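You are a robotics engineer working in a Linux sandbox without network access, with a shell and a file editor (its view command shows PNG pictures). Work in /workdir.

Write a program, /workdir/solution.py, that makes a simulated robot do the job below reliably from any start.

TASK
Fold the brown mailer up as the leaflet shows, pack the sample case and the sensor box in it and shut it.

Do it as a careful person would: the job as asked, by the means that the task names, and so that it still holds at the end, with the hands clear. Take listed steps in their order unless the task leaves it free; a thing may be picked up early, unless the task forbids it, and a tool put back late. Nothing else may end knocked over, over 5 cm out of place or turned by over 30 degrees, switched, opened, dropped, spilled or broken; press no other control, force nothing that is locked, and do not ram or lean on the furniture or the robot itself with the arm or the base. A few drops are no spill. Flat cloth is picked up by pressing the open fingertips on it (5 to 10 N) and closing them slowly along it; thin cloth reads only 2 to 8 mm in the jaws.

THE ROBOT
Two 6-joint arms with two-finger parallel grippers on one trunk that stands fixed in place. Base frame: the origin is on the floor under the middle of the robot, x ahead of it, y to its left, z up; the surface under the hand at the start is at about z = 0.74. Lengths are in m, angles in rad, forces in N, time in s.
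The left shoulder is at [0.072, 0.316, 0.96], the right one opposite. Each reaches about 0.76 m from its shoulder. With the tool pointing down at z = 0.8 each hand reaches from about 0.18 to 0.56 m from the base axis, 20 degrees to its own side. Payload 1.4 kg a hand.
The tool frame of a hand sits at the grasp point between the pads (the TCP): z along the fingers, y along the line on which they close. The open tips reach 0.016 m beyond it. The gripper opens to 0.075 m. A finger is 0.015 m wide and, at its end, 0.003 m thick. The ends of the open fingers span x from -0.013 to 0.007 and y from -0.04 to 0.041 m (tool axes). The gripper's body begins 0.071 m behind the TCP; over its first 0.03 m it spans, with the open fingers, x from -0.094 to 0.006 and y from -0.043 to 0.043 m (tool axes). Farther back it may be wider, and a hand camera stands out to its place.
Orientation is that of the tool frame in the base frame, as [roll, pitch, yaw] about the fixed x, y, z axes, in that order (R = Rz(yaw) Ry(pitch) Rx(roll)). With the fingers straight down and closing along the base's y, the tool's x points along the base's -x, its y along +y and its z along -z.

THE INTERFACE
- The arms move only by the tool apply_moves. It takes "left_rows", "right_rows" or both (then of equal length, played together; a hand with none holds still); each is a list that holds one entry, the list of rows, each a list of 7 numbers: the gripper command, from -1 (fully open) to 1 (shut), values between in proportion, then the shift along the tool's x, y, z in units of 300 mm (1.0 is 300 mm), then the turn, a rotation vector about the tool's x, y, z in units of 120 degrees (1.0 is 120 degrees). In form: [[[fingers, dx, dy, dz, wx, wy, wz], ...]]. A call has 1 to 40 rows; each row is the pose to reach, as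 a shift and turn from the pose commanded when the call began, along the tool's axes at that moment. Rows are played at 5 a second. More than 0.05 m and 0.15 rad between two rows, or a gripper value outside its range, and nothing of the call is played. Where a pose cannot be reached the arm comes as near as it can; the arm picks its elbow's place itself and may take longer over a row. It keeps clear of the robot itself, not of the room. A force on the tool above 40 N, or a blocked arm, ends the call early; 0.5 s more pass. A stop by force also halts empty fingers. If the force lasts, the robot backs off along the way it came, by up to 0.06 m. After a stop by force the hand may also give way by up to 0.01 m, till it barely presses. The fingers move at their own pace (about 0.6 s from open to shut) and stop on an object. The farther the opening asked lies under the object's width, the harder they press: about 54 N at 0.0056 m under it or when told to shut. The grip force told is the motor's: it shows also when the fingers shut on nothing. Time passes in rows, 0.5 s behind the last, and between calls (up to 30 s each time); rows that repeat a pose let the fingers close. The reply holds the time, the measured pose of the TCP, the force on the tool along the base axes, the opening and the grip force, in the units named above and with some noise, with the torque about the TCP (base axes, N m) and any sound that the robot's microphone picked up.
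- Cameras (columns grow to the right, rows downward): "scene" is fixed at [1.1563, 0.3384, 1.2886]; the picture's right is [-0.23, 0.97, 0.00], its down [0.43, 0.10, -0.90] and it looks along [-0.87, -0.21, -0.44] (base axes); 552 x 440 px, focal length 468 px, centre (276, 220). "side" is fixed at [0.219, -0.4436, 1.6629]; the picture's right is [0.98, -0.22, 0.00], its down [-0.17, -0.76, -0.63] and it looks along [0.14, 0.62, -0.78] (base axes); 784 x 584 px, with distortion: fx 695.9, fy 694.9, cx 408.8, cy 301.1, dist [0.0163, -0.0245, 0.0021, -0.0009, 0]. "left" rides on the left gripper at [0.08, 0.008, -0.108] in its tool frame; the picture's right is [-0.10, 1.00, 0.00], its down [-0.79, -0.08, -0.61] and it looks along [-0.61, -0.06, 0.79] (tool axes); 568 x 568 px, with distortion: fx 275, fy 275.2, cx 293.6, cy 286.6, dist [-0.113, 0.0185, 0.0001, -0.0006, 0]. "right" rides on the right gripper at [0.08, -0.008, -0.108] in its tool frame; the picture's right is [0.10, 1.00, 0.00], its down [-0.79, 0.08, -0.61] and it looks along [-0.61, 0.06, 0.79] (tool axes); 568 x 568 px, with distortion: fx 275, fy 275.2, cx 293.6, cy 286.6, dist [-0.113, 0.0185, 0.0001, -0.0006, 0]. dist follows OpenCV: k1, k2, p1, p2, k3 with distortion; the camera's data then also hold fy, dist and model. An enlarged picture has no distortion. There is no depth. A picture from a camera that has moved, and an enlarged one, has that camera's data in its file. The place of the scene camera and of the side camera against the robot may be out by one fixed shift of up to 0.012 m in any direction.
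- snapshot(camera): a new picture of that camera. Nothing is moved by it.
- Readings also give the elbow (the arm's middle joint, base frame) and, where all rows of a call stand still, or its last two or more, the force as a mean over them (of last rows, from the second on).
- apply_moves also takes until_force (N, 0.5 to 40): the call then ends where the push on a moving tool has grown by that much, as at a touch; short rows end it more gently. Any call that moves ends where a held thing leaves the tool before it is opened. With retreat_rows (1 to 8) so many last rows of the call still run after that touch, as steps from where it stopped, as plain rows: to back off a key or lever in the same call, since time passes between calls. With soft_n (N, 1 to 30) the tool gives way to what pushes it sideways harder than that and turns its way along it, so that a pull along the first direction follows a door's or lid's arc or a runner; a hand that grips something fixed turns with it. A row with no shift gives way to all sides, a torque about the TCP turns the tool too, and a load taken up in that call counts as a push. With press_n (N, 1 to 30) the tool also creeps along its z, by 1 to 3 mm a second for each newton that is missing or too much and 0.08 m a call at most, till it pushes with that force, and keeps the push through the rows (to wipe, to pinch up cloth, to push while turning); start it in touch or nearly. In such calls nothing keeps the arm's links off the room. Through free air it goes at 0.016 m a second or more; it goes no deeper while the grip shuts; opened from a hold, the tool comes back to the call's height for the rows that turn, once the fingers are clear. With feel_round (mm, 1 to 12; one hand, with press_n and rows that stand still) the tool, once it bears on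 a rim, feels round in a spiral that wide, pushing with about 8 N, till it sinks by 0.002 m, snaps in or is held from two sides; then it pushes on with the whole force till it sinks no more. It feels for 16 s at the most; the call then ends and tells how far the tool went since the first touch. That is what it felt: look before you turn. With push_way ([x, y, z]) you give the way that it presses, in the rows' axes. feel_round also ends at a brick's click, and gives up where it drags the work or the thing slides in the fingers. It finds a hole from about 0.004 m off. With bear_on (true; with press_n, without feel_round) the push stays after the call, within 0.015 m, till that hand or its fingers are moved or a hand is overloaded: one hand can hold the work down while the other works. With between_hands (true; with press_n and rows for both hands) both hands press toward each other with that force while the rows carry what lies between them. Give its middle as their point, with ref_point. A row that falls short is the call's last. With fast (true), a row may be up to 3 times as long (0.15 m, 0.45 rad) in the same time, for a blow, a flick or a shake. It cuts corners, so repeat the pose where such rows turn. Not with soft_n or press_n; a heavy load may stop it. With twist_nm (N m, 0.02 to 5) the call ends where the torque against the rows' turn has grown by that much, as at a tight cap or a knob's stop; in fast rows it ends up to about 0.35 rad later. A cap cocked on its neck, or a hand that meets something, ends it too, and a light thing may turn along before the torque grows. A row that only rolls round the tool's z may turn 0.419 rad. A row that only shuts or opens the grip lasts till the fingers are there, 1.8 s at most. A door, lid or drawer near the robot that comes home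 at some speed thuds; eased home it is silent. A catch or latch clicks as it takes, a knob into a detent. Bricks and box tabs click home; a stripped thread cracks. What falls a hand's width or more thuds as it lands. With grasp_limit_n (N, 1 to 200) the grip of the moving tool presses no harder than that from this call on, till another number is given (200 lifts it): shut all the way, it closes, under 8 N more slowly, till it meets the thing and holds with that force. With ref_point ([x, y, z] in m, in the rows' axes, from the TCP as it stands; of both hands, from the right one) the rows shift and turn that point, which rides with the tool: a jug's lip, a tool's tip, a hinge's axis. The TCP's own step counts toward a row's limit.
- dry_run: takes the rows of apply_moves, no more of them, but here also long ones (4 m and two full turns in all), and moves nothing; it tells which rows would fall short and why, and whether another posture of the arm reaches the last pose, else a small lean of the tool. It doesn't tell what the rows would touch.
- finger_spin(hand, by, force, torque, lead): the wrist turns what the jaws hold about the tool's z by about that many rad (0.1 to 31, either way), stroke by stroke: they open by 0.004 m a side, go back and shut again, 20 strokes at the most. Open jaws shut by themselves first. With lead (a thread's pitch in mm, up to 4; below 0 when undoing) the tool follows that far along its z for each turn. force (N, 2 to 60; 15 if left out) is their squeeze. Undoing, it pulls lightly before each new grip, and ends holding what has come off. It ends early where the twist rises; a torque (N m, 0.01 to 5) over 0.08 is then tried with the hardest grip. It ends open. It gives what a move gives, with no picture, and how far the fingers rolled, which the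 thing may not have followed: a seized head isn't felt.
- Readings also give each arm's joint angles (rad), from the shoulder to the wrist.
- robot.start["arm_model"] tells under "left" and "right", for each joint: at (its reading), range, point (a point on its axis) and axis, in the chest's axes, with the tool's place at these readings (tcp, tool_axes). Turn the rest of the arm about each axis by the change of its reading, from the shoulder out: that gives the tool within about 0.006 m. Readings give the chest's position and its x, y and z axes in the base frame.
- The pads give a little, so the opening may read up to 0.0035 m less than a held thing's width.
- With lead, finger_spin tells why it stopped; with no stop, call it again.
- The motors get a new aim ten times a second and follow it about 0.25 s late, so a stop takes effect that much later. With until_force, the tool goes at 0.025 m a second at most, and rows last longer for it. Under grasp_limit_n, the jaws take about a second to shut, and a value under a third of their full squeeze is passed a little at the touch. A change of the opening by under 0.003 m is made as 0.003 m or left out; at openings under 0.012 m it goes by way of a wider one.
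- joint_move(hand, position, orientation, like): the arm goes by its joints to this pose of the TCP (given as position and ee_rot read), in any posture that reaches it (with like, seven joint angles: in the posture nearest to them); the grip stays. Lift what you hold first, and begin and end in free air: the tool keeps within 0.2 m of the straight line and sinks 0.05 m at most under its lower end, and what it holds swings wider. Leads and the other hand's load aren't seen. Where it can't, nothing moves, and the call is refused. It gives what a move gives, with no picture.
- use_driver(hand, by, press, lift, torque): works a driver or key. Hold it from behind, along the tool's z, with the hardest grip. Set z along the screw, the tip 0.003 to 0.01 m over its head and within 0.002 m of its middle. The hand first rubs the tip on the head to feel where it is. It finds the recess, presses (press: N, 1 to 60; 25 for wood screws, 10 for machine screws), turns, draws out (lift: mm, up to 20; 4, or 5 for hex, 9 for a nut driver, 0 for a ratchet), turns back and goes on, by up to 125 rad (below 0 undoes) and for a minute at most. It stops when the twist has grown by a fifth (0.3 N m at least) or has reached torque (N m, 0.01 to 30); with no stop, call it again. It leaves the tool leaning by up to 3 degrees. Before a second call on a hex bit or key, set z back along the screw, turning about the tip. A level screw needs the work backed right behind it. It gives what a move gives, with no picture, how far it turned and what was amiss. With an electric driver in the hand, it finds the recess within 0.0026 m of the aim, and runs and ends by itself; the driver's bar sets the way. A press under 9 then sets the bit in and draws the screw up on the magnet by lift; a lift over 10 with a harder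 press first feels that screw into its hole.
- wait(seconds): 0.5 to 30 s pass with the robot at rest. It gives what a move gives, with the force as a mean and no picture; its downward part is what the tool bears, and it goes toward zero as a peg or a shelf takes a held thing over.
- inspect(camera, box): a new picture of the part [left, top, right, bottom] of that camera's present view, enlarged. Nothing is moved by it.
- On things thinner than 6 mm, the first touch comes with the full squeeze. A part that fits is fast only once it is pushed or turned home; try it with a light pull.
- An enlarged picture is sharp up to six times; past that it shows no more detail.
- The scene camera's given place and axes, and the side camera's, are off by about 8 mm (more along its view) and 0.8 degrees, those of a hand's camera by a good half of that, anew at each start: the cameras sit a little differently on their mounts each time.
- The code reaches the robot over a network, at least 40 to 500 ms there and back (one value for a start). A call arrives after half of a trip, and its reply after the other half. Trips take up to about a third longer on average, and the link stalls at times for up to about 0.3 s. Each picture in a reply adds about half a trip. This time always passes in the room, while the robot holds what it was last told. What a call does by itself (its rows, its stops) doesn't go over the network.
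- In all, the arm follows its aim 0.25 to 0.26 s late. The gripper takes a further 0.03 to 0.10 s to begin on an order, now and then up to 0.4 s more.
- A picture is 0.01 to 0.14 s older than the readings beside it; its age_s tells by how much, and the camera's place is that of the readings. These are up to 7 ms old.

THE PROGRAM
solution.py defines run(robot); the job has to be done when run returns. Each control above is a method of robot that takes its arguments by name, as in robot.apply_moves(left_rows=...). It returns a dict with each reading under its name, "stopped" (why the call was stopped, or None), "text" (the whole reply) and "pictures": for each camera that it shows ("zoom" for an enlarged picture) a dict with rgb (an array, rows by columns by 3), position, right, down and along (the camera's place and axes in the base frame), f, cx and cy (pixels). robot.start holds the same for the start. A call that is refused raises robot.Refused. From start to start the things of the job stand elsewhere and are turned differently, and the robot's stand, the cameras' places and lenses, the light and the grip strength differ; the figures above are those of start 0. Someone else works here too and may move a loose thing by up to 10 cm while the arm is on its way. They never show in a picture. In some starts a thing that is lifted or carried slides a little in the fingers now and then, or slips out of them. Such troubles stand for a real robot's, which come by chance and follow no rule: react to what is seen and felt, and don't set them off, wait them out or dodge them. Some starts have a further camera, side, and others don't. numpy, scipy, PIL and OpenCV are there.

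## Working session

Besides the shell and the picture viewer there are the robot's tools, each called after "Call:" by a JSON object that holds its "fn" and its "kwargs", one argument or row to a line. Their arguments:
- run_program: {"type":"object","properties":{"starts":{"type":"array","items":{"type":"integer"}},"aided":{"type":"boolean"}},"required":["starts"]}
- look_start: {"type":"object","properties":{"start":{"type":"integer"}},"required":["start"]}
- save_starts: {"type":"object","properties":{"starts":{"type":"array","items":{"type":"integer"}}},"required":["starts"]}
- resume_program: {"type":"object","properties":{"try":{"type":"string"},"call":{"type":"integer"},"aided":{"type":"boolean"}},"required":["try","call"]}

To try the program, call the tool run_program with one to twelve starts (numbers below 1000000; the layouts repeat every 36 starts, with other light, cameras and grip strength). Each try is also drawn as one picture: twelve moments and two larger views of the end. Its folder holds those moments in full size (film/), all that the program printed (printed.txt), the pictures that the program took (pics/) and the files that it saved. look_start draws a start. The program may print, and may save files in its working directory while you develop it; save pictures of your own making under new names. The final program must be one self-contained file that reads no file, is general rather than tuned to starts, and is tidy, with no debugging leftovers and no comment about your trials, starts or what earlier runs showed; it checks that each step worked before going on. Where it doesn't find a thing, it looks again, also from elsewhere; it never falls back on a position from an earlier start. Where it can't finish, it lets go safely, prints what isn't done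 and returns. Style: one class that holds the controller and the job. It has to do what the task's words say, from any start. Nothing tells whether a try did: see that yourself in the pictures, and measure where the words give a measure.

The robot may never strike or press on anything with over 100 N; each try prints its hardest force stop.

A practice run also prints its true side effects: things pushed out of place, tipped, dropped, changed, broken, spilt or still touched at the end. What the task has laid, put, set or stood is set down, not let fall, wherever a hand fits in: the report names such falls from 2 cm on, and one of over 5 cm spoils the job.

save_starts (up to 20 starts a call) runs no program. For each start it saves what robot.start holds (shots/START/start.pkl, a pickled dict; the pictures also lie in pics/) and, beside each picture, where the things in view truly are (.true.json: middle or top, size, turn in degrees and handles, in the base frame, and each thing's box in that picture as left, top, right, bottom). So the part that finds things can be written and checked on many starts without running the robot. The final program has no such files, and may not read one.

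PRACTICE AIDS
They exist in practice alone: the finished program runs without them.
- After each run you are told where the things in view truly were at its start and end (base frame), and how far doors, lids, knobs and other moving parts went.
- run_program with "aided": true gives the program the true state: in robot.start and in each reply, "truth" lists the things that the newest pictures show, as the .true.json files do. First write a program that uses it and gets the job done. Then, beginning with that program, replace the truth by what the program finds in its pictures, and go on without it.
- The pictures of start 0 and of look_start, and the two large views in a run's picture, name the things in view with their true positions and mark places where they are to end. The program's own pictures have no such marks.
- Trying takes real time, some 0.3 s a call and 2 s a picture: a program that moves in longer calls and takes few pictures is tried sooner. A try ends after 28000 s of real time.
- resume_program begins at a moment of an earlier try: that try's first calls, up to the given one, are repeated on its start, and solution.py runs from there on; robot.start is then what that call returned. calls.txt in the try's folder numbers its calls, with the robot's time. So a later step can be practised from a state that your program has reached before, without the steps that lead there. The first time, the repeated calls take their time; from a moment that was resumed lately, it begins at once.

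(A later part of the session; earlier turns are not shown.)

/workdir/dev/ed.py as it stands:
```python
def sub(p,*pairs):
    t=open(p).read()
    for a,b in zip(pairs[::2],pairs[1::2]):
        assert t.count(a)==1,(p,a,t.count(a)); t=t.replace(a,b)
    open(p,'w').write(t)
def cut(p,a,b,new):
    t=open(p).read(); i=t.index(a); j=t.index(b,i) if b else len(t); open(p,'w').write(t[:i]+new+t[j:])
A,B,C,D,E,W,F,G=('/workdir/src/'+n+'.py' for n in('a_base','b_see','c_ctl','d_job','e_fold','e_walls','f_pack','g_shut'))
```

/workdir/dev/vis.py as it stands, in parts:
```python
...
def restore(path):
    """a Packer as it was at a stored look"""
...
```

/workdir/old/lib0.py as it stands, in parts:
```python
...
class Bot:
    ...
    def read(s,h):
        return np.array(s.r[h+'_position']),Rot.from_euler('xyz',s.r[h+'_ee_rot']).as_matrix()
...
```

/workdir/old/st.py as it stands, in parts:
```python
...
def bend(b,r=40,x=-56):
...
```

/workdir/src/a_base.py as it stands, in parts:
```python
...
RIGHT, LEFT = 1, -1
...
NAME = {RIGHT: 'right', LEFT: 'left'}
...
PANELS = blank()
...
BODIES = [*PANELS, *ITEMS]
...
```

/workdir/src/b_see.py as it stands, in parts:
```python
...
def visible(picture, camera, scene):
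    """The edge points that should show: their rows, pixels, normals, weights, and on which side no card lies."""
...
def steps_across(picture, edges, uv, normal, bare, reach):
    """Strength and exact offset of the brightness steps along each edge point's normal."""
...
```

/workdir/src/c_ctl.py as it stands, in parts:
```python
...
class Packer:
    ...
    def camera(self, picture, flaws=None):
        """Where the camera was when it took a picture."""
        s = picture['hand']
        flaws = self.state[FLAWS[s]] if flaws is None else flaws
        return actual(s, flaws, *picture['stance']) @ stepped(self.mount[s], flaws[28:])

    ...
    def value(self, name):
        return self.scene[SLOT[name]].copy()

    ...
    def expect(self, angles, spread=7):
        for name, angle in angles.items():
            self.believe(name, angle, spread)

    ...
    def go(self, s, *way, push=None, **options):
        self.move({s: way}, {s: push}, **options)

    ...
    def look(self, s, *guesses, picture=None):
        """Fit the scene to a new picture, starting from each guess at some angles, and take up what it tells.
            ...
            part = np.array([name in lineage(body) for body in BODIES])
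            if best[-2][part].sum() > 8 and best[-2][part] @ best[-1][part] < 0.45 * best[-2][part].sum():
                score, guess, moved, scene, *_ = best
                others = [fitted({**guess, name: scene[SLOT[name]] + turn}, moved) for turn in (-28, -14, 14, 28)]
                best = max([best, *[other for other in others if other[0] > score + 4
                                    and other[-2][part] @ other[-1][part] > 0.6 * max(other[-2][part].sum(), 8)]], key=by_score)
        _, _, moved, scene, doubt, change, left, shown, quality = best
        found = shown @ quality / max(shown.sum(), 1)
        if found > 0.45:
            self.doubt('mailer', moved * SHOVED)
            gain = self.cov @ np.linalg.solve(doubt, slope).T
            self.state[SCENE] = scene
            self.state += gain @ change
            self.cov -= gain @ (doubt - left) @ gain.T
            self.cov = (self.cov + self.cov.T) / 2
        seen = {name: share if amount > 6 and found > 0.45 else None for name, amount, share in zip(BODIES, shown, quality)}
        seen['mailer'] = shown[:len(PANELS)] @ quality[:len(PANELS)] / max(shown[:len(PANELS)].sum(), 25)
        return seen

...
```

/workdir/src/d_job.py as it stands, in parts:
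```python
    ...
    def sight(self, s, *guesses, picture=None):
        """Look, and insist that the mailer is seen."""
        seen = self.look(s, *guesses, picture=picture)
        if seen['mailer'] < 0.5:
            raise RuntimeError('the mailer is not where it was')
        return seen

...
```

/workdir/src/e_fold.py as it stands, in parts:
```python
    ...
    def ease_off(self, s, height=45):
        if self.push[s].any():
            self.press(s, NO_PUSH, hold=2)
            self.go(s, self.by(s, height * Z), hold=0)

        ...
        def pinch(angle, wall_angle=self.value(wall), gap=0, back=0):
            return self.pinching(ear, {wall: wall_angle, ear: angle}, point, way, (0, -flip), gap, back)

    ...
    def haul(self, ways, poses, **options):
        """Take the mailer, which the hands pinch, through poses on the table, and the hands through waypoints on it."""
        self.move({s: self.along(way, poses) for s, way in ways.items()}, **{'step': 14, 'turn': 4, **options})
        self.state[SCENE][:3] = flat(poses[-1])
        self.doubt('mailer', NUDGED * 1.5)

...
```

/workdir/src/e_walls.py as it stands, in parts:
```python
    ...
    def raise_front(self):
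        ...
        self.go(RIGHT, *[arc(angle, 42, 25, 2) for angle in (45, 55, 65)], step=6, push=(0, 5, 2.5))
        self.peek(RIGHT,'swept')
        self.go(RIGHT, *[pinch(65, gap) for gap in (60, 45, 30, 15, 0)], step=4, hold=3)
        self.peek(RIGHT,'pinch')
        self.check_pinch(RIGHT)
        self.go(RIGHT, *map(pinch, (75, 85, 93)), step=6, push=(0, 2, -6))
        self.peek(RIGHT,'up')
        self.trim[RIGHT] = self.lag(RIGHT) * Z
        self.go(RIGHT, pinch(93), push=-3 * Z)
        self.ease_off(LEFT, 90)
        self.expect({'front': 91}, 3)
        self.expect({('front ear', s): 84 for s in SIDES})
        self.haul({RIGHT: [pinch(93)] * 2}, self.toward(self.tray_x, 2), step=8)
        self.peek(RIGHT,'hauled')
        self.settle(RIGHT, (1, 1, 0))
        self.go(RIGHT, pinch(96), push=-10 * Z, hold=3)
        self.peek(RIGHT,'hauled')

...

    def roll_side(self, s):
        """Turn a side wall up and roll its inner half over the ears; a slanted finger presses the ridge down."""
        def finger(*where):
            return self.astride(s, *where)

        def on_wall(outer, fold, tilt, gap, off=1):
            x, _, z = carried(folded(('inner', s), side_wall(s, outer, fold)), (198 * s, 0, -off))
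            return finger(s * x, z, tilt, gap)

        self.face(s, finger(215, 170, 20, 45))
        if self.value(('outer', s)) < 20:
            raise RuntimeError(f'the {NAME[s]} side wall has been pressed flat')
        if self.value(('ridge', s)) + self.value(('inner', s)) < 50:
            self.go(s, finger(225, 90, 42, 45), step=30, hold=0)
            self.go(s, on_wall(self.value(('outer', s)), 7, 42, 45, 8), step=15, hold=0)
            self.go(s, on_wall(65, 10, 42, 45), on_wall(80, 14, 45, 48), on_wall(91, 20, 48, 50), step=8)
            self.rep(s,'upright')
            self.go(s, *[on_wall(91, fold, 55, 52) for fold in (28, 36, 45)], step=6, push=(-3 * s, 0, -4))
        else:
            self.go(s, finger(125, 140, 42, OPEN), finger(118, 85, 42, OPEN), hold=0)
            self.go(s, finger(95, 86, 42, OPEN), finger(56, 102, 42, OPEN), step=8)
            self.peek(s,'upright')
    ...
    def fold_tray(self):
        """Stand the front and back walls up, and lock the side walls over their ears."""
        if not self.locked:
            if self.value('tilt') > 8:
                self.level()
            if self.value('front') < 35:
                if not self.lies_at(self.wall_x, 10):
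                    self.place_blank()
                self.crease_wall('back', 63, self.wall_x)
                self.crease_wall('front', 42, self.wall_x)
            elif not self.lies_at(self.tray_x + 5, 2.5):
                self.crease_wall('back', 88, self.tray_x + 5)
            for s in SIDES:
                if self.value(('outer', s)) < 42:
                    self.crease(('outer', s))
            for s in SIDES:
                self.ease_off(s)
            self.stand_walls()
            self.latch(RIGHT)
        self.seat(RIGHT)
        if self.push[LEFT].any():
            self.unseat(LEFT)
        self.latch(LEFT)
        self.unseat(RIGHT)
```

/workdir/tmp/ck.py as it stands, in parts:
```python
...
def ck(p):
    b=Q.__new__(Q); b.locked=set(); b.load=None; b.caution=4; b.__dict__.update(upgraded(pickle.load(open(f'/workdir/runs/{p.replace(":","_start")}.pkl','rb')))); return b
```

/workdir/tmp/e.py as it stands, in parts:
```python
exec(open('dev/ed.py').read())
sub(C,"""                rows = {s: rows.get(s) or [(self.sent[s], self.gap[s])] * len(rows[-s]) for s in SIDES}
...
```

```bash
cd /workdir && cat src/f_pack.py src/g_shut.py src/z_end.py; cat dev/final.sh dev/mk.sh
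```

```text
    # ------------------------------------------------------------ packing

    def place_tray(self, x):
        """If the folded mailer has been shifted, take it between the two hands and slide it back."""
        def beside(s, off):
            return self.at((s * (111 + off), -15, 22), lean(camera, s * tilt), 0)

        for _ in range(4):
            if self.lies_at(x, 4):
                return
            poses = self.toward(x, 8)
            for count, tilt, camera in itertools.product((8, 5, 3), (30, 15, 45), (-Y, Y)):
                ways = {s: [beside(s, 35), *self.along([beside(s, 0), beside(s, 35)], 2 * [poses[count - 1]])] for s in SIDES}
                if self.spare(ways) > 12:
                    break
            else:
                raise RuntimeError('the mailer is out of reach')
            self.approach({s: self.shifted(beside(s, 35), 30 * Z) for s in SIDES})
            self.move({s: [beside(s, 30)] for s in SIDES}, hold=0)
            self.move({s: [beside(s, 0)] for s in SIDES}, {s: -4 * s * X for s in SIDES}, step=5, late=True, hold=2)
            before = self.box
            self.haul({s: [beside(s, 0)] * count for s in SIDES}, poses[:count], step=8)
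            self.peek(RIGHT,'slid')
            self.move({s: [beside(s, 35)] for s in SIDES}, dict.fromkeys(SIDES, NO_PUSH))
            self.move({s: [self.by(s, back=50)] for s in SIDES}, hold=0)
            for item in ITEMS:
                T = np.linalg.inv(before) @ planar(*self.value(item))
                if (abs(T[:2, 3]) < (108, 66)).all():
                    self.believe(item, (*flat(self.box @ T), CARD), (5, 5, 4, 0.01))
            for s in SIDES:
                self.retire(s)
                self.sight(s)
        raise RuntimeError('the mailer does not come into place')

    def spans(self, item):
        """The least and the greatest x and y of an item in the mailer's frame."""
        corners = footprint(item, np.linalg.inv(self.box) @ planar(*self.value(item)))
        return corners.min(0), corners.max(0)

    def inside(self, item):
        low, high = self.spans(item)
        return (low > (-103, -68)).all() and (high < (103, 68)).all()

    def check_tray(self, s):
        """Look into the mailer from above, and find again any item that should be there and isn't seen."""
        items = [item for item in ITEMS if self.inside(item)]
        self.travel(s, self.at((25 * s, -35, 105), lean(s * X, 5 * s, -18), OPEN))
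        self.doubt('mailer', NUDGED / 2)
        for item in items:
            self.doubt(item, (3, 3, 3, 0))
        seen = self.sight(s)
        for item in items:
            if (seen[item] or 0) < 0.5:
                self.find_item(item)

    def lay(self, item, front, tilt, middle):
        """Lay an item in the mailer with its front edge first, the hand leaning clear of the lid."""
        self.pick(item, upright=True)
        self.lift(30)
        s, _, hold = self.load
        if hold[2, 2] > -0.999:
            return self.park()
        turned = planar(0, ITEMS[item][1] / 2, 0 if s * hold[0, 0] > 0 else 180) @ hold
        x = np.clip(middle + (item == 'sensor box') * 6 * s - turned[0, 3], -14, 14)

        def tilted(z, ahead=0, aside=0):
            return self.box @ pose(about(X, tilt), (x + aside * s, front - ahead, CARD + z)) @ turned

        self.carry(*self.swing(s, self.aim(s), tilted(30, front + 45, 250)))
        self.carry(tilted(88, front + 45, 225), tilted(88, front + 30), tilted(60, 6), tilted(24))
        self.settle(s, (1, 1, 0))
        self.carry(tilted(1), step=4, push=-Z)
        self.rep(s,'down')
        self.unload(ITEMS[item][1] + 6)
        self.believe(item, (*flat(self.box @ planar(x, front + ITEMS[item][1] / 2, 0)), CARD), (4, 4, 3, 0.01))
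        self.go(s, self.by(s, (0, -8, 46)), self.by(s, (0, -25, 100)), step=10, hold=0)
        self.check_tray(s)

    def nudge(self, s, item, back):
        """Push an item in the mailer toward the front wall, till its far edge is at y = back."""
        (left, _), (right, now) = self.spans(item)

        def behind(y, z):
            return self.at((np.clip((left + right) / 2, -25, 25), y, z), lean(s * X, 8 * s, -18), 0)

        self.go(s, behind(now - 10, 90), behind(now + 5, 50), behind(now + 13, 25), step=15)
        self.settle(s, (1, 1, 0))
        self.go(s, behind(now + 13, 11), behind(back + 7, 11), step=4, hold=2)
        self.rep(s,'nudged')
        self.believe(item, (*flat(self.box @ planar((left + right) / 2, back - ITEMS[item][1] / 2, 0)), CARD), (3, 5, 4, 0.01))
        self.go(s, behind(back + 12, 40), behind(back - 10, 100), hold=0)
        self.check_tray(s)

    def draw_back(self, item):
        """Drag an item in the mailer away from the front wall, with the shut fingertips pressed on its top."""
        (left, front), (right, back) = self.spans(item)

        def above(y, z):
            return self.at(((left + right) / 2, (front + back) / 2 + y, CARD + ITEMS[item][2] + z), lean(-X, 0, -12), 0)

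        self.retire(RIGHT)
        self.travel(LEFT, above(-20, 90))
        self.go(LEFT, above(0, 40), above(5, 14), step=15)
        self.settle(LEFT, (1, 1, 0))
        self.go(LEFT, above(5, 4), step=4, push=-3 * Z, hold=2)
        self.go(LEFT, above(20, 4), step=3, push=(0, 1.5, -3), hold=2)
        self.rep(LEFT,'drawn')
        self.believe(item, (*flat(self.box @ planar((left + right) / 2, (front + back) / 2 + 10, 0)), CARD), (3, 7, 4, 0.01))
        self.go(LEFT, above(15, 40), above(-10, 90), push=NO_PUSH, hold=0)
        self.doubt('mailer', NUDGED)
        self.check_tray(LEFT)

    def stow(self, item, front, tilt, middle=0, back=68):
        for _ in range(5):
            if not self.inside(item):
                self.lay(item, front, tilt, middle)
            elif self.spans(item)[1][1] > back + 6:
                self.nudge(LEFT, item, back)
            else:
                self.note(item,*self.spans(item))
                return
        raise RuntimeError(f'the {item} does not come to lie in its place')

    def pack(self):
        """The sample case goes in front and the sensor box behind it, both clear of where the flaps will go."""
        self.place_tray(self.tray_x + 5)
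        if not self.inside('sensor box') or not self.inside('sample case'):
            self.retire(RIGHT)
            self.stow('sample case', -25, 10, back=3)
            self.retire(LEFT)
            self.stow('sensor box', 15.5, 20, np.mean(self.spans('sample case'), 0)[0])
        for _ in range(3):
            self.note('case',*self.spans('sample case'))
            if self.spans('sample case')[0][1] < -57.5:
                self.draw_back('sample case')
        if not all(map(self.inside, ITEMS)):
            raise RuntimeError('the things are not both in the mailer')

    # ------------------------------------------------------------ the lid

    def crease_flap(self):
        """Pinch the flap and bend it forward."""
        def pinch(angle, gap=0, back=0):
            angles = {**TRAY, 'lid': self.value('lid'), 'flap': angle}
            return self.pinching('flap', angles, (45, 299), (-0.5, -0.87), (1, 0), gap, back)

        for item in ITEMS:
            self.forget(item)
        start = self.value('flap')
        self.retire(LEFT)
        self.face(RIGHT, pinch(start, 56, 50))
        self.take(RIGHT, pinch(start, 56), pinch(start))
        self.go(RIGHT, *[self.shifted(pinch(start + (84 - start) * k), 25 * k * Y) for k in np.arange(1, 9) / 8],
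                push=-4 * Z, step=8)
        self.peek(RIGHT,'top')
        bent = self.lag(RIGHT)[2] < 15
        self.state[SCENE][:3] = flat(self.box @ pose(p=15 * Y))
        self.doubt('mailer', NUDGED * 2)
        self.release(RIGHT, pinch(46), 40, 50)
        self.expect({'flap': 44 * bent}, 5)
        self.doubt('lid', 4)
        self.sight(RIGHT, {}, {'flap': 20}, {'flap': 0})
        if self.value('flap') < 30:
            raise RuntimeError('the flap does not stay bent')

    def by_wing(self, s, angle, lid, gap=0, back=0):
        """The waypoint for a hand that pinches a wing from its tip, its camera toward the lid's hinge."""
        way = np.array([-s, -1]) * polar(37 + max(0, lid - 31))
        return self.pinching(('wing', s), {**TRAY, 'lid': lid, ('wing', s): angle}, (144 * s, 215.4), way, (0, -1), gap, back)

    def fold_wings(self):
        """Pinch both wings, fold them forward and lower the lid till they are between the side walls."""
        def now(gap=0, back=0):
            return {s: self.by_wing(s, self.value(('wing', s)), self.value('lid'), gap, back) for s in SIDES}

        self.approach(now(50, 45))
        self.doubt('mailer', NUDGED / 2)
        for s in SIDES:
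            self.sight(s)
        self.move({s: [waypoint] for s, waypoint in now(50).items()}, step=12, hold=0)
        self.move({s: [waypoint] for s, waypoint in now().items()}, hold=4)
        for s in SIDES:
            self.rep(s,'pinch')
            self.check_pinch(s)
        stops = {s: np.linspace((self.value(('wing', s)), self.value('lid')), (94, 0), 10)[1:] for s in SIDES}
        self.haul({s: [self.by_wing(s, *stop) for stop in stops[s]] for s in SIDES}, self.toward(self.lid_x, 9), step=8)
        self.peek(RIGHT,'folded')
        self.move({s: [self.by_wing(s, 94, lid) for lid in range(7, 36, 7)] for s in SIDES},
                  dict.fromkeys(SIDES, -2 * Z), step=6)
        self.peek(RIGHT,'lowered')
        self.go(RIGHT, self.by_wing(RIGHT, 91, 35, 14), hold=4, push=NO_PUSH)
        self.go(RIGHT, self.by_wing(RIGHT, 89, 32, 14, 36))
        self.expect({'lid': 31, **dict.fromkeys(WINGS, 90)}, 4)
        self.doubt('flap', 4)

    def on_flap(self, lid, flap, radius, tilt, off=0, x=-10, gap=0):
        """The waypoint with the right hand's nearer fingertip on the outside of the flap."""
        T, R = folded('flap', {**TRAY, 'lid': lid, 'flap': flap}), lean(X, 32, -tilt)
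        return self.at(carried(T, (x, 261.3 + radius, -off)), R, gap, TIP + 4 * X - np.sign(R[1, 1]) * gap / 2 * Y)

    def on_lid(self, lid, radius, tilt, x, gap):
        """The waypoint with the right hand's farther fingertip on the outside of the lid."""
        T, R = folded('lid', {**TRAY, 'lid': lid}), lean(X, 32, -tilt)
        return self.at(carried(T, (x, 131.4 + radius, 0)), R, gap, TIP + 4 * X + np.sign(R[1, 1]) * (gap / 2 + 2) * Y)

    def lower_lid(self):
        """The right hand takes the lid over from the left and bends it down so far that it keeps the wings in."""
        def finger(lid, off=0):
            return self.on_flap(lid, self.value('flap') + 5, 15, 10, off)

        self.go(RIGHT, self.by(RIGHT, (50, 0, 70), 0))
        self.travel(RIGHT, self.shifted(finger(self.value('lid'), 35), 75 * X))
        self.sight(RIGHT)
        lid = self.value('lid')
        self.go(RIGHT, finger(lid, 25), finger(lid, 10), hold=0)
        self.go(RIGHT, finger(lid + 1), step=4, push=-4 * Z, hold=2)
        self.peek(RIGHT,'on')
        self.go(LEFT, self.by_wing(LEFT, 92, lid, 16), hold=4, push=NO_PUSH)
        self.go(LEFT, self.by_wing(LEFT, 90, lid - 3, 16, 36), hold=0)
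        self.go(LEFT, self.by(LEFT, (-70, 0, 15)))
        self.go(RIGHT, *map(finger, np.linspace(lid, 62, 6)[1:]), step=6, push=-2 * Z)
        self.peek(RIGHT,'down')
        self.go(RIGHT, self.by(RIGHT, 50 * Z), self.by(RIGHT, (75, 0, 60)), push=NO_PUSH)
        self.expect({'lid': 36, 'flap': 43}, 4)
        self.doubt('mailer', NUDGED)
        self.sight(RIGHT)

    def back_up(self):
        """Stand the left hand's fingers on the table against the back wall, so that the box cannot slide away."""
        R = lean(TOWARD_ROBOT, -40)
        self.travel(LEFT, self.at((-140, 105, 60), R, 0), self.at((-48, 92, 15), R, 0), step=25)
        self.go(LEFT, self.at((-48, 82, 6), R, 0), self.at((-48, 73, 5), R, 0), step=4)
        self.settle(LEFT, (0, 1, 0))
        self.press(LEFT, -14 * Z)
        self.rep(LEFT,'backed')
        self.doubt('mailer', NUDGED)

    def tuck(self):
        """Straddle the flap's crease; one finger bends the flap in behind the front wall, the other lowers the lid."""
        def finger(lid, flap, radius=42, off=0):
            tilt = np.degrees(np.arcsin((radius * polar(flap)[1] + 3) / 54)) + lid - 90
            return self.on_flap(lid, flap, radius, max(8, tilt), off, -58, 52)

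        self.back_up()
        self.sight(RIGHT)
        lid, flap = self.value('lid'), self.value('flap')
        self.travel(RIGHT, finger(lid, flap, off=25))
        self.go(RIGHT, finger(lid, flap, off=3), step=8)
        self.go(RIGHT, finger(lid + 4, 70), finger(lid + 6, 95), push=(0, 2.5, -1), step=4, hold=0)
        self.go(RIGHT, finger(lid + 10, 118), finger(52, 124), push=(0, 3.5, -2), step=4, hold=2)
        self.settle(RIGHT, (0, 1, 1))
        self.peek(RIGHT,'bent')
        if np.linalg.norm(self.lag(RIGHT)[1:]) > 12:
            raise RuntimeError('the flap does not bend in')
        self.go(RIGHT, finger(60, 124), finger(67, 121), finger(73, 118, 38), push=(0, 2.5, -5), step=4, hold=2)
        self.settle(RIGHT, (0, 1, 1))
        self.peek(RIGHT,'in')
        self.go(RIGHT, self.on_lid(74, 78, 10, -58, 64), self.on_lid(78, 80, 0, -58, OPEN), push=-4 * Z, step=5)
        self.go(RIGHT, self.on_lid(90, 80, 0, -58, OPEN), push=-12 * Z, step=4, hold=3)
        self.peek(RIGHT,'pressed')
        self.lid_down = self.lag(RIGHT)[2] < 1
        self.ease_off(RIGHT)
        self.ease_off(LEFT, 5)
        self.go(LEFT, self.by(LEFT, (-20, 20, 10)), self.by(LEFT, (-90, 30, 60)))
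        self.expect({'lid': 90, 'flap': 90}, 3)

    def press_lid(self):
        """Press home a lid whose flap is in."""
        lid = self.value('lid')
        self.travel(RIGHT, self.shifted(self.on_lid(lid, 105, 0, 0, 0), 30 * Z))
        self.go(RIGHT, *[self.on_lid(angle, 105, 0, 0, 0) for angle in (lid, 90)], push=-16 * Z, late=True, step=5, hold=4)
        self.peek(RIGHT,'pressed')
        self.lid_down = self.lag(RIGHT)[2] < 2
        self.ease_off(RIGHT)
        self.expect({'lid': 90, 'flap': 90}, 3)

    def shut(self):
        """Fold the wings and the flap, tuck them in, and see that the lid stays down."""
        if self.value('lid') < 65 or self.value('flap') < 80:
            self.place_tray(self.tray_x + 15 if min(map(self.value, WINGS)) < 75 else self.lid_x - 5)
            if self.value('flap') < 30:
                self.crease_flap()
            if min(map(self.value, WINGS)) < 75:
                self.fold_wings()
                self.lower_lid()
            self.tuck()
        else:
            self.press_lid()
        for s in SIDES:
            self.retire(s)
        self.doubt('mailer', NUDGED)
        for s in SIDES:
            self.sight(s, {}, {'lid': 80, 'flap': 92}, {'lid': 70, 'flap': 35}, {'lid': 50, 'flap': 55})
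        if not self.lid_down or self.value('lid') < 86 or self.value('flap') < 80:
            raise RuntimeError('the lid is not shut')

    # ------------------------------------------------------------ the job

    def work(self):
        steps = [('find the things', self.survey, 1), ('clear the things out of the way', self.clear_away, 4),
                 ('crease the blank', self.crease_blank, 6), ('fold the mailer up', self.fold_tray, 4),
                 ('pack the things', self.pack, 5), ('shut the lid', self.shut, 4)]
        try:
            while steps:
                self.attempt(*steps[0])
                del steps[0]
            print('The mailer is folded, packed and shut.')
        except (RuntimeError, self.robot.Refused) as mishap:
            print(f'Stopped: {mishap}. Still to do:', ', '.join(what for what, *_ in steps) + '.')
            with contextlib.suppress(RuntimeError, self.robot.Refused):
                self.let_go()

def run(robot):
    Packer(robot).work()
cat src/[a-z]_*.py | grep -Ev '^\s*self\.(note|rep|peek|tell|mishap)\b' > solution.py; python3 -m py_compile solution.py && wc -l solution.py
# usage: sh dev/mk.sh "run/checkpoint" "stage()" ...
F=$1; shift
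(echo "import os; os.environ['OMP_NUM_THREADS']=os.environ['OPENBLAS_NUM_THREADS']='1'"; cat src/[a-y]_*.py src/z_end.py dev/harness.py dev/exp.py) > solution.py
python3 - "$F" "$@" >> solution.py <<'Q'
import sys; print('FROM=%r; STAGES=%r'%(sys.argv[1],sys.argv[2:]))
Q
python3 -m py_compile solution.py
[ -n "$F" ] && python3 -c "import pickle;print('resume at call',pickle.load(open('/workdir/runs/$F.pkl','rb'))['n'])"
true
```

```bash
cd /workdir && grep -n "CREASES" -A6 src/a_base.py | head -12; sed -n '/^def visible/,/^def marks/p' src/b_see.py; cat tmp/q.py; cat tmp/cr.py; cat dev/sum.sh; cat dev/l.sh
```

```text
327:CREASES = {(name, s): (np.array([s * x, y, 0]), *stroke) for s in SIDES for name, x, y, stroke in (
328-    ('back ear', 105, 92, (62, 48, 25, 135, 6.5, 66)), ('front ear', 105, -92, (62, 48, 25, 135, 6.5, 66)),
329-    ('outer', 108, 0, (134, 108, 40, 115, 8, 48)))}
330-
331-
332-def footprint(item, T):
333-    """The x and y of the corners of an item at a pose, and of the middles of its long sides."""
def visible(picture, camera, scene):
    """The edge points that should show: their rows, pixels, normals, weights, and on which side no card lies."""
    poses, eye = placed(scene), camera[:3, 3]
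    points = edge_points(EDGES, poses)
    keep = sample(picture['clear'], pixels(picture, camera, points)) > 0.99
    edges, points = EDGES[keep], points[keep]
    keep = (1 - cast(poses, eye, points)[0]) * np.linalg.norm(points - eye, axis=1) < 1.0
    edges, points = edges[keep], points[keep]
    uv = pixels(picture, camera, points)
    way, across = edge_points(edges, poses, edges[:, 4:7]) - points, edge_points(edges, poses, edges[:, 7:] * Z) - points
    along = pixels(picture, camera, points + way) - uv
    normal = unit(along + 1e-9) @ [[0, 1], [-1, 0]]
    aside = unit(np.cross(points - eye, way))
    aside *= 4 / ((pixels(picture, camera, points + aside) - uv) * normal).sum(1)[:, None]
    (near, face, body), (far, other, second) = cast(poses, eye, points - aside), cast(poses, eye, points + aside)
    rise = ((near[:, None] * (points - aside - eye) - far[:, None] * (points + aside - eye)) * face).sum(1)
    differ = ((face * other).sum(1) < 0.93) | (abs(rise) > 5) | (np.maximum(near, far) == 99)
    band = abs(((pixels(picture, camera, points + across) - uv) * normal).sum(1))
    keep = differ & (np.minimum(near, far) < 99) & ((((points - eye) * across).sum(1) > 0) | (band > 4))
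    bare = ((far == 99) | (second >= len(PANELS))) * 1 - ((near == 99) | (body >= len(PANELS)))
    weight = np.minimum(np.linalg.norm(along, axis=1) / 1.5, 1.5)
    return edges[keep], uv[keep], normal[keep], weight[keep], bare[keep]


def steps_across(picture, edges, uv, normal, bare, reach):
    """Strength and exact offset of the brightness steps along each edge point's normal."""
    offsets = np.arange(-reach - 5, reach + 6)
    line = uv[:, None] + offsets[:, None] * normal[:, None]
    along = (normal @ [[0, 2], [-2, 0]])[:, None]
    light = sum(sample(picture['light'], line + k * along, (40,) * 3) for k in (-1, 0, 1))
    card, clear = sample(picture['card'], line), sample(picture['clear'], line)
    step = np.linalg.norm((light[:, 2:] - light[:, :-2]) / (light[:, 2:] + light[:, :-2]), axis=2)
    before, here, after = step[:, 3:-5], step[:, 4:-4], step[:, 5:-3]
    strength = np.maximum(here - 0.02, 0) / (here + 0.04) * ((here >= before) & (here > after))
    strength *= np.minimum(clear[:, 2:-8], clear[:, 8:-2]) > 0.99
    low, high, bare = card[:, :-10], card[:, 10:], bare[:, None]
    inside, outside = np.where(bare > 0, low, high), np.where(bare > 0, high, low)
    fits = np.where(bare, np.maximum(inside, card[:, 5:-5]) * (1 - 0.6 * outside), 0.8 * np.maximum(low, high))
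    strength *= np.where(edges[:, :1] < len(PANELS), fits, 1)
    exact = offsets[5:-5] + np.clip((before - after) / (2 * (before + after - 2 * here) - 1e-9), -0.5, 0.5)
    return strength.astype('f4'), exact.astype('f4')


def align(slope, weight, strength, exact, starts, blurs, spent):
    """Pull many starts onto the steps found, coarse to fine; slope is pixels per unit of spread."""
    reach, rows, size = strength.shape[1] // 2, np.arange(len(slope)), slope.shape[1]
    squares = (slope[:, :, None] * slope[:, None]).reshape(len(slope), -1).astype('f4')

    def blurred(table, blur):
        return cv2.GaussianBlur(table, (0, 1), blur, borderType=cv2.BORDER_CONSTANT) * blur * 2.507

    def cells(z):
        return rows, np.clip(np.rint(z @ slope.T).astype(int) + reach, 0, 2 * reach)

    z = starts
    for blur in blurs:
        mass = blurred(strength, blur) + 1e-6
        goal, trust = blurred(strength * exact, blur) / mass, weight[:, None] * mass / (mass + 0.3) / (1 + blur ** 2)
        for _ in range(2):
            at = cells(z)
            information = (trust[at].astype('f4') @ squares).reshape(-1, size, size) + np.eye(size)
            z = np.linalg.solve(information, ((trust[at] * goal[at]) @ slope - spent)[..., None])[..., 0]
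    return z, np.minimum(mass[cells(z)], 0.8), information


def fit(picture, camera, scene, doubt):
    """Fit the scene's edges to a picture.

    The unknowns are a step of the camera and a change of the scene, with covariance `doubt`.
    Gives a score, the change, its covariance, and for each body how much of it showed and how well.
    """
    root, rng = np.linalg.cholesky(doubt), np.random.default_rng(0)
    z = np.zeros(len(doubt))
    for tries, blurs in ((96, (6, 3, 1.5)), (32, (3, 1.5)), (1, (1.5, 1.1))):
        change = root @ z
        edges, uv, normal, weight, bare = visible(picture, stepped(camera, change[:6]), scene + change[6:])
        if len(edges) < 20:
            return -1e3, 0 * z, doubt, np.zeros(len(BODIES)), np.zeros(len(BODIES))
        points, slope = edge_points(edges, placed(scene + change[6:])), []
        for k, nudge in enumerate(np.diag(np.sqrt(np.diag(doubt)) * 1e-2)):
            moved = edge_points(edges, placed(scene + (change + nudge)[6:])) if k >= 6 else points
            shifted = pixels(picture, stepped(camera, (change + nudge)[:6]), moved)
            slope.append(((shifted - uv) * normal).sum(1) / nudge[k])
        slope = np.transpose(slope) @ root
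        reach = int(np.clip(3 * np.percentile(np.linalg.norm(slope, axis=1), 95), 10, 70)) if tries > 1 else 8
        strength, exact = steps_across(picture, edges, uv, normal, bare, reach)
        starts = rng.normal(size=(tries, len(z))) * np.linspace(0, 1.5, tries)[:, None]
        if tries < 96:
            starts *= rng.random(starts.shape) < 0.15
        step, match, information = align(slope, weight, strength, exact, starts, blurs, z)
        score = (match - 0.25) @ weight - 0.5 * ((z + step) ** 2).sum(1)
        best = score.argmax()
        z = z + step[best]
    body = edges[:, 0].astype(int)
    weight = weight * np.where((bare == 0) & (body < len(PANELS)), 0.3, 1)
    shown = np.bincount(body, weight, len(BODIES))
    quality = np.bincount(body, weight * (match[0] > 0.25), len(BODIES)) / np.maximum(shown, 1e-6)
    return score[0], root @ z, root @ np.linalg.solve(information[0], root.T), shown, quality


def colours(picture, camera):
    """Add maps (0 to 1) of the colours that the items have, bright ones judged against the table."""
    red_green, green_blue = picture['tint'].transpose(2, 0, 1)
    light, card = picture['light'].mean(2), picture['card']
    spots = pixels(picture, camera, grid(range(300, 660, 15), range(-380, 460, 15), [0]))
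    bare = sample(light, spots)[(sample(picture['clear'], spots) > 0.99) & (sample(card, spots) < 0.1)]
    bright = np.clip((light / (np.median(bare) if len(bare) > 20 else 120) - 1.3) / 0.15, 0, 1)
    maps = {'white': bright * (1 - card) * (red_green + green_blue > -0.15),
            'blue': (-red_green - green_blue - 0.15) / 0.1, 'red': (red_green - np.maximum(green_blue, 0) - 0.15) / 0.1,
            'green': (np.minimum(-red_green, 2 * green_blue + 0.03) - 0.03) / 0.05}
    picture.update({name: np.clip(image, 0, 1).astype('f4') for name, image in maps.items()})


def shade(views, colour, points):
    """How much of a colour the views show at the points, and how many views show each."""
    found = seen = 0
    for picture, camera in views:
        uv = pixels(picture, camera, points)
        clear = sample(picture['clear'], uv)
        found, seen = found + clear * sample(picture[colour], uv), seen + clear
    return found, seen


TABLE_CELLS = grid(range(100, 900, 8), range(-720, 720, 8), [0]).reshape(100, 180, 3)


def table_cell(points):
    return (points[..., 1::-1] - TABLE_CELLS[0, 0, 1::-1]) / 8


def table_map(views, blank_pose):
    """For each cell, how far it lies inside the free table top; the blank and small things do not count."""
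    (white, seen), (card, _) = (shade(views, colour, TABLE_CELLS) for colour in ('white', 'card'))
    covered = np.zeros(seen.shape, 'u1')
    cv2.fillConvexPoly(covered, cv2.convexHull(np.rint(table_cell(carried(blank_pose, OUTLINE))).astype('i4')), 1)
    card = card * (1 - cv2.dilate(covered, np.ones((9, 9), 'u1')))
    beyond = cv2.morphologyEx((white + card > 0.4 * seen - 0.01).astype('u1'), cv2.MORPH_CLOSE, np.ones((3, 3), 'u1'))
    _, labels, stats, _ = cv2.connectedComponentsWithStats(beyond)
    beyond &= stats[labels, cv2.CC_STAT_AREA] > 220
    return 8 * cv2.distanceTransform(1 - beyond, cv2.DIST_L2, 5)


def marks(thing, scene):
exec(open('tmp/ck.py').read())
import glob,re
for lg in sorted(glob.glob('runs/12[012]_*/log.txt')):
    for l in open(lg):
        m=re.match(r'(\d+) look (.) (0\.\d+)',l)
        if m and 0.001<float(m[3])<float(sys.argv[1]):
            f=f'{lg[:-8]}/looks/{int(m[1]):04d}.pkl'
            try: b,h,p=restore(f)
            except Exception: continue
            if NAME[h][0]!=m[2]: continue
            b.state=b.d.get('after',b.state)
            edges,uv,normal,weight,bare=visible(p,b.camera(p),b.scene)
            if len(edges)<5: continue
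            st,ex=steps_across(p,edges,uv,normal,bare,8)
            ok=(st*(abs(ex)<2)).max(1)>0.25; pan=edges[:,0]<len(PANELS)
            B,I=pan&(bare!=0),pan&(bare==0)
            card=sample(p['card'],uv+4*normal),sample(p['card'],uv-4*normal)
            o=[weight[B]@((sample(p['card'],uv-r*bare[:,None]*normal)-sample(p['card'],uv+r*bare[:,None]*normal))>0.3)[B]/max(weight[B].sum(),1) for r in (3,5)]
            ins=weight[B]@(sample(p['card'],uv-4*bare[:,None]*normal)>0.3)[B]/max(weight[B].sum(),1); out=weight[B]@(sample(p['card'],uv+4*bare[:,None]*normal)<0.3)[B]/max(weight[B].sum(),1)
            if weight[B].sum()>25: print(lg[5:-8].replace('_start',':'),m[1],m[3],'bare %.0f %.2f o3 %.2f o5 %.2f in %.2f out %.2f'%(weight[B].sum(),weight[B]@ok[B]/max(weight[B].sum(),1),*o,ins,out))
import sys
exec(open('tmp/ck.py').read())
def detail(b,s,T,gap):
    out=[]
    for posture in (inverse,b.readings):
        q=posture(s,T); lw=np.r_[q-JOINT_LOW,JOINT_HIGH-q,(q[2]-.5)/2]; k=lw.argmin()
        out.append('%s%d:%.0f b%.0f'%('lh'[k//6%2] if k<12 else 'e',k%6+1,300*lw.min(),from_body(s,balls(s,q,gap))))
    return '/'.join(out)
def crank(b,wall,goal,x,leans=range(-40,60,6),spot0=None,flip=1):
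    def way(pinch): return [pinch(*angles) for angles in np.linspace(start, (ear_to, goal), 9)[1:]]
    def poses(): return b.toward(x, 8, 3) if x else [b.box] * 8
    def entry(pinch, back):
        low = max(0, 66 - b.value(ear))
        return b.shifted(pinch(ear_from + low, start[1], 56, back), low * np.array([1.6, 0, -0.4]))
    ear, (ear_from, ear_to, *spot) = (wall + ' ear', RIGHT), spot0 or ((80, 85, 38, 35) if goal < 70 else (75, 91, 30, 43))
    start = ear_from, b.value(wall)
    print('ear',b.value(ear),'box',b.value('mailer'),'wall_x',b.wall_x,'standoff',b.standoff,b.caution)
    for l in leans:
        pinch=b.by_ear(ear,l,flip,*spot)
        W=[entry(pinch, 30), entry(pinch, 0), pinch(*start), *b.along(way(pinch), poses())[3::4]]
        print(l,'%.0f'%b.spare({RIGHT:W}),*[detail(b,RIGHT,*w) for w in W],sep=' | ')
if __name__=='__main__':
    for p in sys.argv[1:]:
        b=ck(p); crank(b,'front',42,b.wall_x)
# usage: sh dev/sum.sh RUN  -> one-screen summary
for d in runs/$1_*; do echo "## ${d#*_start} $(grep CHECKPOINT $d/log.txt | tail -1 | cut -d' ' -f3-)"; grep -E "MISHAP|ROUTE|stopped|out of reach|Error|near |shove|^[0-9]+ depth${2:+|$2}" $d/log.txt | sed -E "s/\[ +/[/g; s/  +/ /g; s/'//g; s/\[(attempt, )?f, /[/" | cut -c1-${W:-140} | head -${H:-8}; done
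# usage: sh dev/l.sh RUN:START from to [grep -v]
d=runs/$(echo $1 | sed 's/:/_start/'); awk -v a=$2 -v b=$3 '$1+0>=a && $1+0<=b' $d/log.txt | grep -Ev "CHECK|File|~~${4:+|$4}" | sed -E 's/\[ +/[/g; s/ +\]/]/g; s/  +/ /g; s/\. / /g; s/\.\]/]/g; s/ look / /; s/ gap 7[45][.0-9]*//' | cut -c1-${W:-125}
```

```bash
cd /workdir && cat tmp/ck.py; cat > tmp/q2.py <<'E'
exec(open('tmp/ck.py').read())
import glob,re
rows=[]
for lg in sorted(glob.glob('runs/1[12][0-9]_*/log.txt')):
    for l in open(lg):
        m=re.match(r'(\d+) look (.) (0\.\d+)',l)
        if m and 0.001<float(m[3])<float(sys.argv[1]):
            f=f'{lg[:-8]}/looks/{int(m[1]):04d}.pkl'
            try: b,h,p=restore(f)
            except Exception: continue
            if NAME[h][0]!=m[2]: continue
            b.state=b.d.get('after',b.state)
            edges,uv,normal,weight,bare=visible(p,b.camera(p),b.scene)
            if len(edges)<5: continue
            st,ex=steps_across(p,edges,uv,normal,bare,8)
            ok=(st*(abs(ex)<2)).max(1); pan=edges[:,0]<len(PANELS)
            B,I=pan&(bare!=0),pan&(bare==0)
            def q(w,t): W=weight*(B+w*I); return W@(ok>t)/max(W.sum(),25)
            print(lg[5:-8].replace('_start',':'),m[1],m[3],'B %.0f I %.0f'%(weight[B].sum(),weight[I].sum()),*['%.2f'%q(w,t) for w,t in ((.3,.25),(.15,.25),(.3,.18),(.15,.18))])
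E
timeout 500 python3 tmp/q2.py 0.56 | tail -50
```

```text
import sys
exec(''.join(open(f'/workdir/src/{n}.py').read() for n in('a_base','b_see','c_ctl','d_job','e_fold','e_walls','f_pack','g_shut'))); exec(open('/workdir/dev/vis.py').read())
class Q(Packer):
    tell=True
    def note(s,*a): print(*a)
def ck(p):
    b=Q.__new__(Q); b.locked=set(); b.load=None; b.caution=4; b.__dict__.update(upgraded(pickle.load(open(f'/workdir/runs/{p.replace(":","_start")}.pkl','rb')))); return b
112:27 585 0.47 B 68 I 63 0.06 0.05 0.08 0.07
113:45 185 0.30 B 155 I 157 0.12 0.11 0.16 0.14
113:53 36 0.20 B 76 I 6 0.04 0.04 0.05 0.05
113:53 57 0.02 B 66 I 4 0.03 0.03 0.03 0.03
113:53 81 0.12 B 61 I 3 0.07 0.07 0.07 0.07
113:53 106 0.40 B 11 I 0 0.40 0.40 0.40 0.40
113:53 114 0.46 B 57 I 4 0.13 0.13 0.13 0.13
113:53 137 0.33 B 60 I 5 0.10 0.10 0.10 0.10
119:44 54 0.35 B 9 I 0 0.35 0.35 0.35 0.35
119:58 203 0.49 B 114 I 337 0.56 0.64 0.63 0.69
119:61 325 0.17 B 7 I 0 0.14 0.14 0.14 0.14
120:60 349 0.48 B 12 I 0 0.28 0.28 0.28 0.28
121:41 55 0.27 B 5 I 1 0.17 0.17 0.17 0.17
121:42 55 0.30 B 7 I 0 0.30 0.30 0.30 0.30
121:42 58 0.10 B 5 I 0 0.08 0.08 0.09 0.09
121:48 44 0.30 B 10 I 3 0.39 0.38 0.41 0.39
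121:48 363 0.53 B 14 I 0 0.54 0.54 0.54 0.54
121:50 47 0.38 B 10 I 2 0.38 0.37 0.38 0.37
121:51 44 0.42 B 10 I 1 0.42 0.42 0.42 0.42
121:72 36 0.21 B 5 I 3 0.22 0.21 0.22 0.21
121:72 332 0.07 B 5 I 0 0.07 0.07 0.07 0.07
121:72 396 0.12 B 77 I 149 0.11 0.11 0.12 0.13
122:111 36 0.04 B 2 I 0 0.03 0.03 0.03 0.03
122:56 182 0.51 B 120 I 236 0.59 0.64 0.62 0.66
122:56 213 0.49 B 80 I 330 0.58 0.63 0.62 0.67
122:56 243 0.50 B 93 I 203 0.63 0.62 0.65 0.64
122:56 285 0.50 B 113 I 227 0.58 0.59 0.60 0.61
122:57 45 0.27 B 8 I 1 0.22 0.22 0.22 0.22
122:57 407 0.14 B 85 I 167 0.06 0.06 0.07 0.07
122:64 355 0.02 B 1 I 0 0.00 0.00 0.00 0.00
122:65 222 0.39 B 148 I 203 0.10 0.07 0.11 0.08
122:65 422 0.34 B 134 I 231 0.14 0.14 0.16 0.15
122:65 519 0.33 B 133 I 231 0.10 0.09 0.11 0.10
122:97 331 0.20 B 7 I 0 0.26 0.26 0.26 0.26
```

```bash
cd /workdir && sed -n '/^def restore/,/^def /p' dev/vis.py | head -20; cat > tmp/q3.py <<'E'
src=open('tmp/ck.py').read().replace("for n in('a_base'",".replace('< len(PANELS)), 0.3, 1)','< len(PANELS)), PW[0], 1)').replace('match[0] > 0.25','match[0] > PW[1]') for n in('a_base'")
PW=[.3,.25]
exec(src)
for t in '112:27/585 113:45/185 113:53/114 113:53/137 119:58/203 121:72/396 122:56/182 122:56/213 122:56/243 122:56/285 122:57/407 122:65/222 122:65/422 122:65/519'.split():
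    r,n=t.split('/'); out=[]
    for PW[:] in ((.3,.25),(.1,.25),(.3,.17),(.1,.17)):
        b,h,p=restore(f"runs/{r.replace(':','_start')}/looks/{int(n):04d}.pkl")
        out.append('%.2f'%b.look(h,picture=p)['mailer'])
    print(t,*out)
E
timeout 550 python3 tmp/q3.py
```

```text
def restore(path):
    """a Packer as it was at a stored look"""
    d=upgraded(pickle.load(open(path,'rb'))); b=Packer.__new__(Packer)
    for k in('state','cov','sent','push','grey','motors','gap','heading','mount'): setattr(b,k,d[k])
    b.trim={s:np.zeros(3) for s in SIDES}; b.reply=d['reply']; h=d['h']; rgb=cv2.imdecode(d['jpg'],1)
    class R:
        def snapshot(camera): return {'pictures':{camera:dict(d['pic'],rgb=rgb)}}
    b.robot=R; b.d=d; return b,h,b.shoot(h)
112:27/585 0.51 0.74 0.72 0.75
113:45/185 0.31 0.31 0.35 0.35
113:53/114 0.49 0.49 0.51 0.51
113:53/137 0.39 0.39 0.41 0.41
119:58/203 0.49 0.62 0.58 0.68
121:72/396 0.12 0.12 0.14 0.14
122:56/182 0.51 0.57 0.70 0.80
122:56/213 0.49 0.54 0.57 0.63
122:56/243 0.50 0.45 0.60 0.58
122:56/285 0.50 0.50 0.71 0.77
122:57/407 0.14 0.16 0.15 0.18
122:65/222 0.39 0.41 0.43 0.46
122:65/422 0.34 0.34 0.41 0.40
122:65/519 0.33 0.32 0.36 0.34
```

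```bash
cd /workdir && cat > tmp/e1.py <<'E'
exec(open('dev/ed.py').read())
sub(B,"weight * (match[0] > 0.25), len(BODIES))","weight * (match[0] > np.where(body < len(PANELS), 0.2, 0.25)), len(BODIES))")
sub(B,"    quality = np.bincount(body, weight * (match[0] > np.where(body < len(PANELS), 0.2, 0.25)), len(BODIES)) / np.maximum(shown, 1e-6)\n",
      "    found = match[0] > np.where(body < len(PANELS), 0.2, 0.25)\n    quality = np.bincount(body, weight * found, len(BODIES)) / np.maximum(shown, 1e-6)\n")
sub(C,"if found > 0.45:","if found > 0.44:","amount > 6 and found > 0.45","amount > 6 and found > 0.44")
sub(D,"        if seen['mailer'] < 0.5:\n            raise RuntimeError('the mailer is not where it was')\n        return seen","        if seen['mailer'] < 0.47:\n            raise RuntimeError('the mailer is not where it was')\n        return seen")
sub(A,"(134, 108, 40, 115, 8, 48)","(134, 108, 40, 124, 8, 51)")
sub(W,"""        self.go(RIGHT, pinch(93), push=-3 * Z)
        self.ease_off(LEFT, 90)
        self.expect({'front': 91}, 3)""","""        self.go(RIGHT, pinch(97), push=-3 * Z)
        self.ease_off(LEFT, 90)
        self.expect({'front': 92}, 3)""",
"self.haul({RIGHT: [pinch(93)] * 2}","self.haul({RIGHT: [pinch(97)] * 2}",
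"""                if self.value(('outer', s)) < 42:
""","""                if self.value(('outer', s)) < 47 and not self.rolled(s):
""",
"        if self.value(('ridge', s)) + self.value(('inner', s)) < 50:\n","        if not self.rolled(s):\n",
"    def roll_side(self, s):","""    def rolled(self, s):
        \"\"\"Whether a side wall has been rolled before and has kept its bend.\"\"\"
        return self.value(('ridge', s)) + self.value(('inner', s)) > 50

    def roll_side(self, s):""")
E
python3 tmp/e1.py; ls runs/122_start65 runs/122_start56; W=150 sh dev/l.sh 122:65 205 223; W=150 sh dev/l.sh 122:56 283 345
```

```text
runs/122_start56:
calls.txt
clear_away35.pkl
crease_blank114.pkl
film
film.png
log.txt
looks
mishap213.pkl
mishap243.pkl
mishap285.pkl
mishap342.pkl
pics
printed.txt
solution.py
survey35.pkl
work.pkl

runs/122_start65:
calls.txt
clear_away35.pkl
crease_blank114.pkl
film
film.png
log.txt
looks
mishap222.pkl
mishap328.pkl
mishap422.pkl
mishap519.pkl
pics
printed.txt
solution.py
stand_walls326.pkl
survey35.pkl
work.pkl
210 press l err [2.1 2.2 3.2] gap 67.6 rfe:70 ro:11 lfe:71 lo:11 li:12
212 TIGHT ['right'] {'limit': -1}
214 r 0.82 d[-1.5 -0.5 -0] box[381.1 -4.4 -88.8] e[-2.9 -1.4 1.2] rfe=70(-) ro=12(1.0) lfe=86!71(-) lo=19!11(-) li=7!12(-)
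216 pinch r err [-0.9 -1 -2] gap 2.0 rbe:75 lfe:71 lo:11 li:12
217 top r err [5.5 -2.6 -0.1] gap 2.0 box[380 -5 -92] back:92 rbe:90 lfe:70 lo:0
218 both l err [-3.5 1.3 -5.6] gap 68.0 back:92 rbe:90 ro:4 lfe:55 lo:0
222 r 0.39 d[0 0 0] box[381.1 -4.4 -88.8] e[17.1 -8.4 -4.8] front=89!51(-) back=90!35(-) rfe=84!66(-) rbe=84!66(-) ro=12!3(-) rr=3!-4(-) lfe=84!55(-) 
222 MISHAP the mailer is not where it was ['f', 'fold_tray', 'f', 'stand_walls', 'sight']
285 r 0.50 d[1.9 2.1 -0.1] box[377.5 -3.7 -91.2] e[0.5 -0.7 -0.2] rr=7!4(-) ri=8!12(0.5) lbe=62!66(-) lo=43!53(-) lr=17!5(-) li=19!12(-)
285 MISHAP the mailer is not where it was ['f', 'fold_tray', 'f', 'stand_walls', 'raise_front', 'sight']
307 r 0.53 d[-1.5 -0.1 -0.1] box[376.1 -6.7 -90.3] e[-0.9 -3.7 0.7] front=59(0.7) back=16!21(-) rbe=22!66(0.0) ro=45!42(0.5) ri=5!12(0.6) rw=-4!0(0.4)
307 l 0.69 d[1.2 -2.6 -0.1] box[377.6 -5.6 -90.5] e[0.6 -2.6 0.5] rfe=64!68(-) rbe=27!66(0.8) ro=51!42(0.4) rr=4(-) ri=4!12(0.8) rw=1(0.9) lbe=62!66(0
307 l 0.73 d[0.6 0 0] box[377.5 -5.3 -90.5] e[0.5 -2.3 0.5] front=48(0.9) rfe=62!68(0.2) rbe=27!66(0.9) ro=51!42(0.5) ri=4!12(0.7) lo=56!52(-) li=6!11
307 == fold_tray
307 == stand_walls
313 r 0.56 d[3.5 0.8 0] box[377.7 -3.3 -91.3] e[0.7 -0.3 -0.3] back=20(-) rfe=68(0.9) rbe=21!66(0.1) ro=43(0.5) ri=5!12(0.3) li=6!11(-)
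317 swept r err [-10 12.4 10.9] front:62 rbe:66 ri:12 lbe:66 lo:52 lr:5 li:11
319 swept r err [-8.2 6.7 5.3] front:78 rfe:73 rbe:66 ri:12 lfe:76 lbe:66 lo:46 lr:5 li:11
321 pinch r err [-5.1 5 9.6] gap 2.5 box[383 -3 -88] front:64 rbe:66 ri:12 lbe:65 lo:46 lr:5 li:11
323 up r err [-7.1 8.3 12.2] gap 2.5 front:90 rfe:86 rbe:66 ri:12 lfe:87 lbe:65 lo:45 lr:5 li:11
328 hauled r err [-1.9 9.7 12.1] gap 2.5 box[375 -7 -89] front:90 rfe:86 rbe:66 ri:12 lfe:86 lbe:65 lo:45 lr:5 li:11
333 hauled r err [-2.6 6 12.8] gap 2.5 box[373 -7 -89] front:92 rfe:88 rbe:66 ri:12 lfe:88 lbe:65 lo:45 lr:5 li:11
335 l 0.76 d[-9.5 -5 0.2] box[370.9 -9.5 -89.4] e[-2.1 -2.5 -0.4] front=93(0.8) rfe=84!88(-) rbe=15!66(0.3) ri=5!12(-) lfe=83!88(-) lo=47(0.8) li=6!11
335 TIGHT ['left'] {'limit': 9}
336 TIGHT ['left'] {'limit': 9}
338 TIGHT ['left'] {'limit': 9}
339 TIGHT ['left'] {'limit': 9}
340 press l err [4.5 0.1 3.1] gap 67.2 rfe:88 rbe:66 ri:12 lfe:89 lbe:65 lo:24 lr:4 li:26
342 MISHAP the back wall is out of reach ['f', 'fold_tray', 'f', 'stand_walls', 'crank']
342 TIGHT ['left'] {'limit': 9}
```

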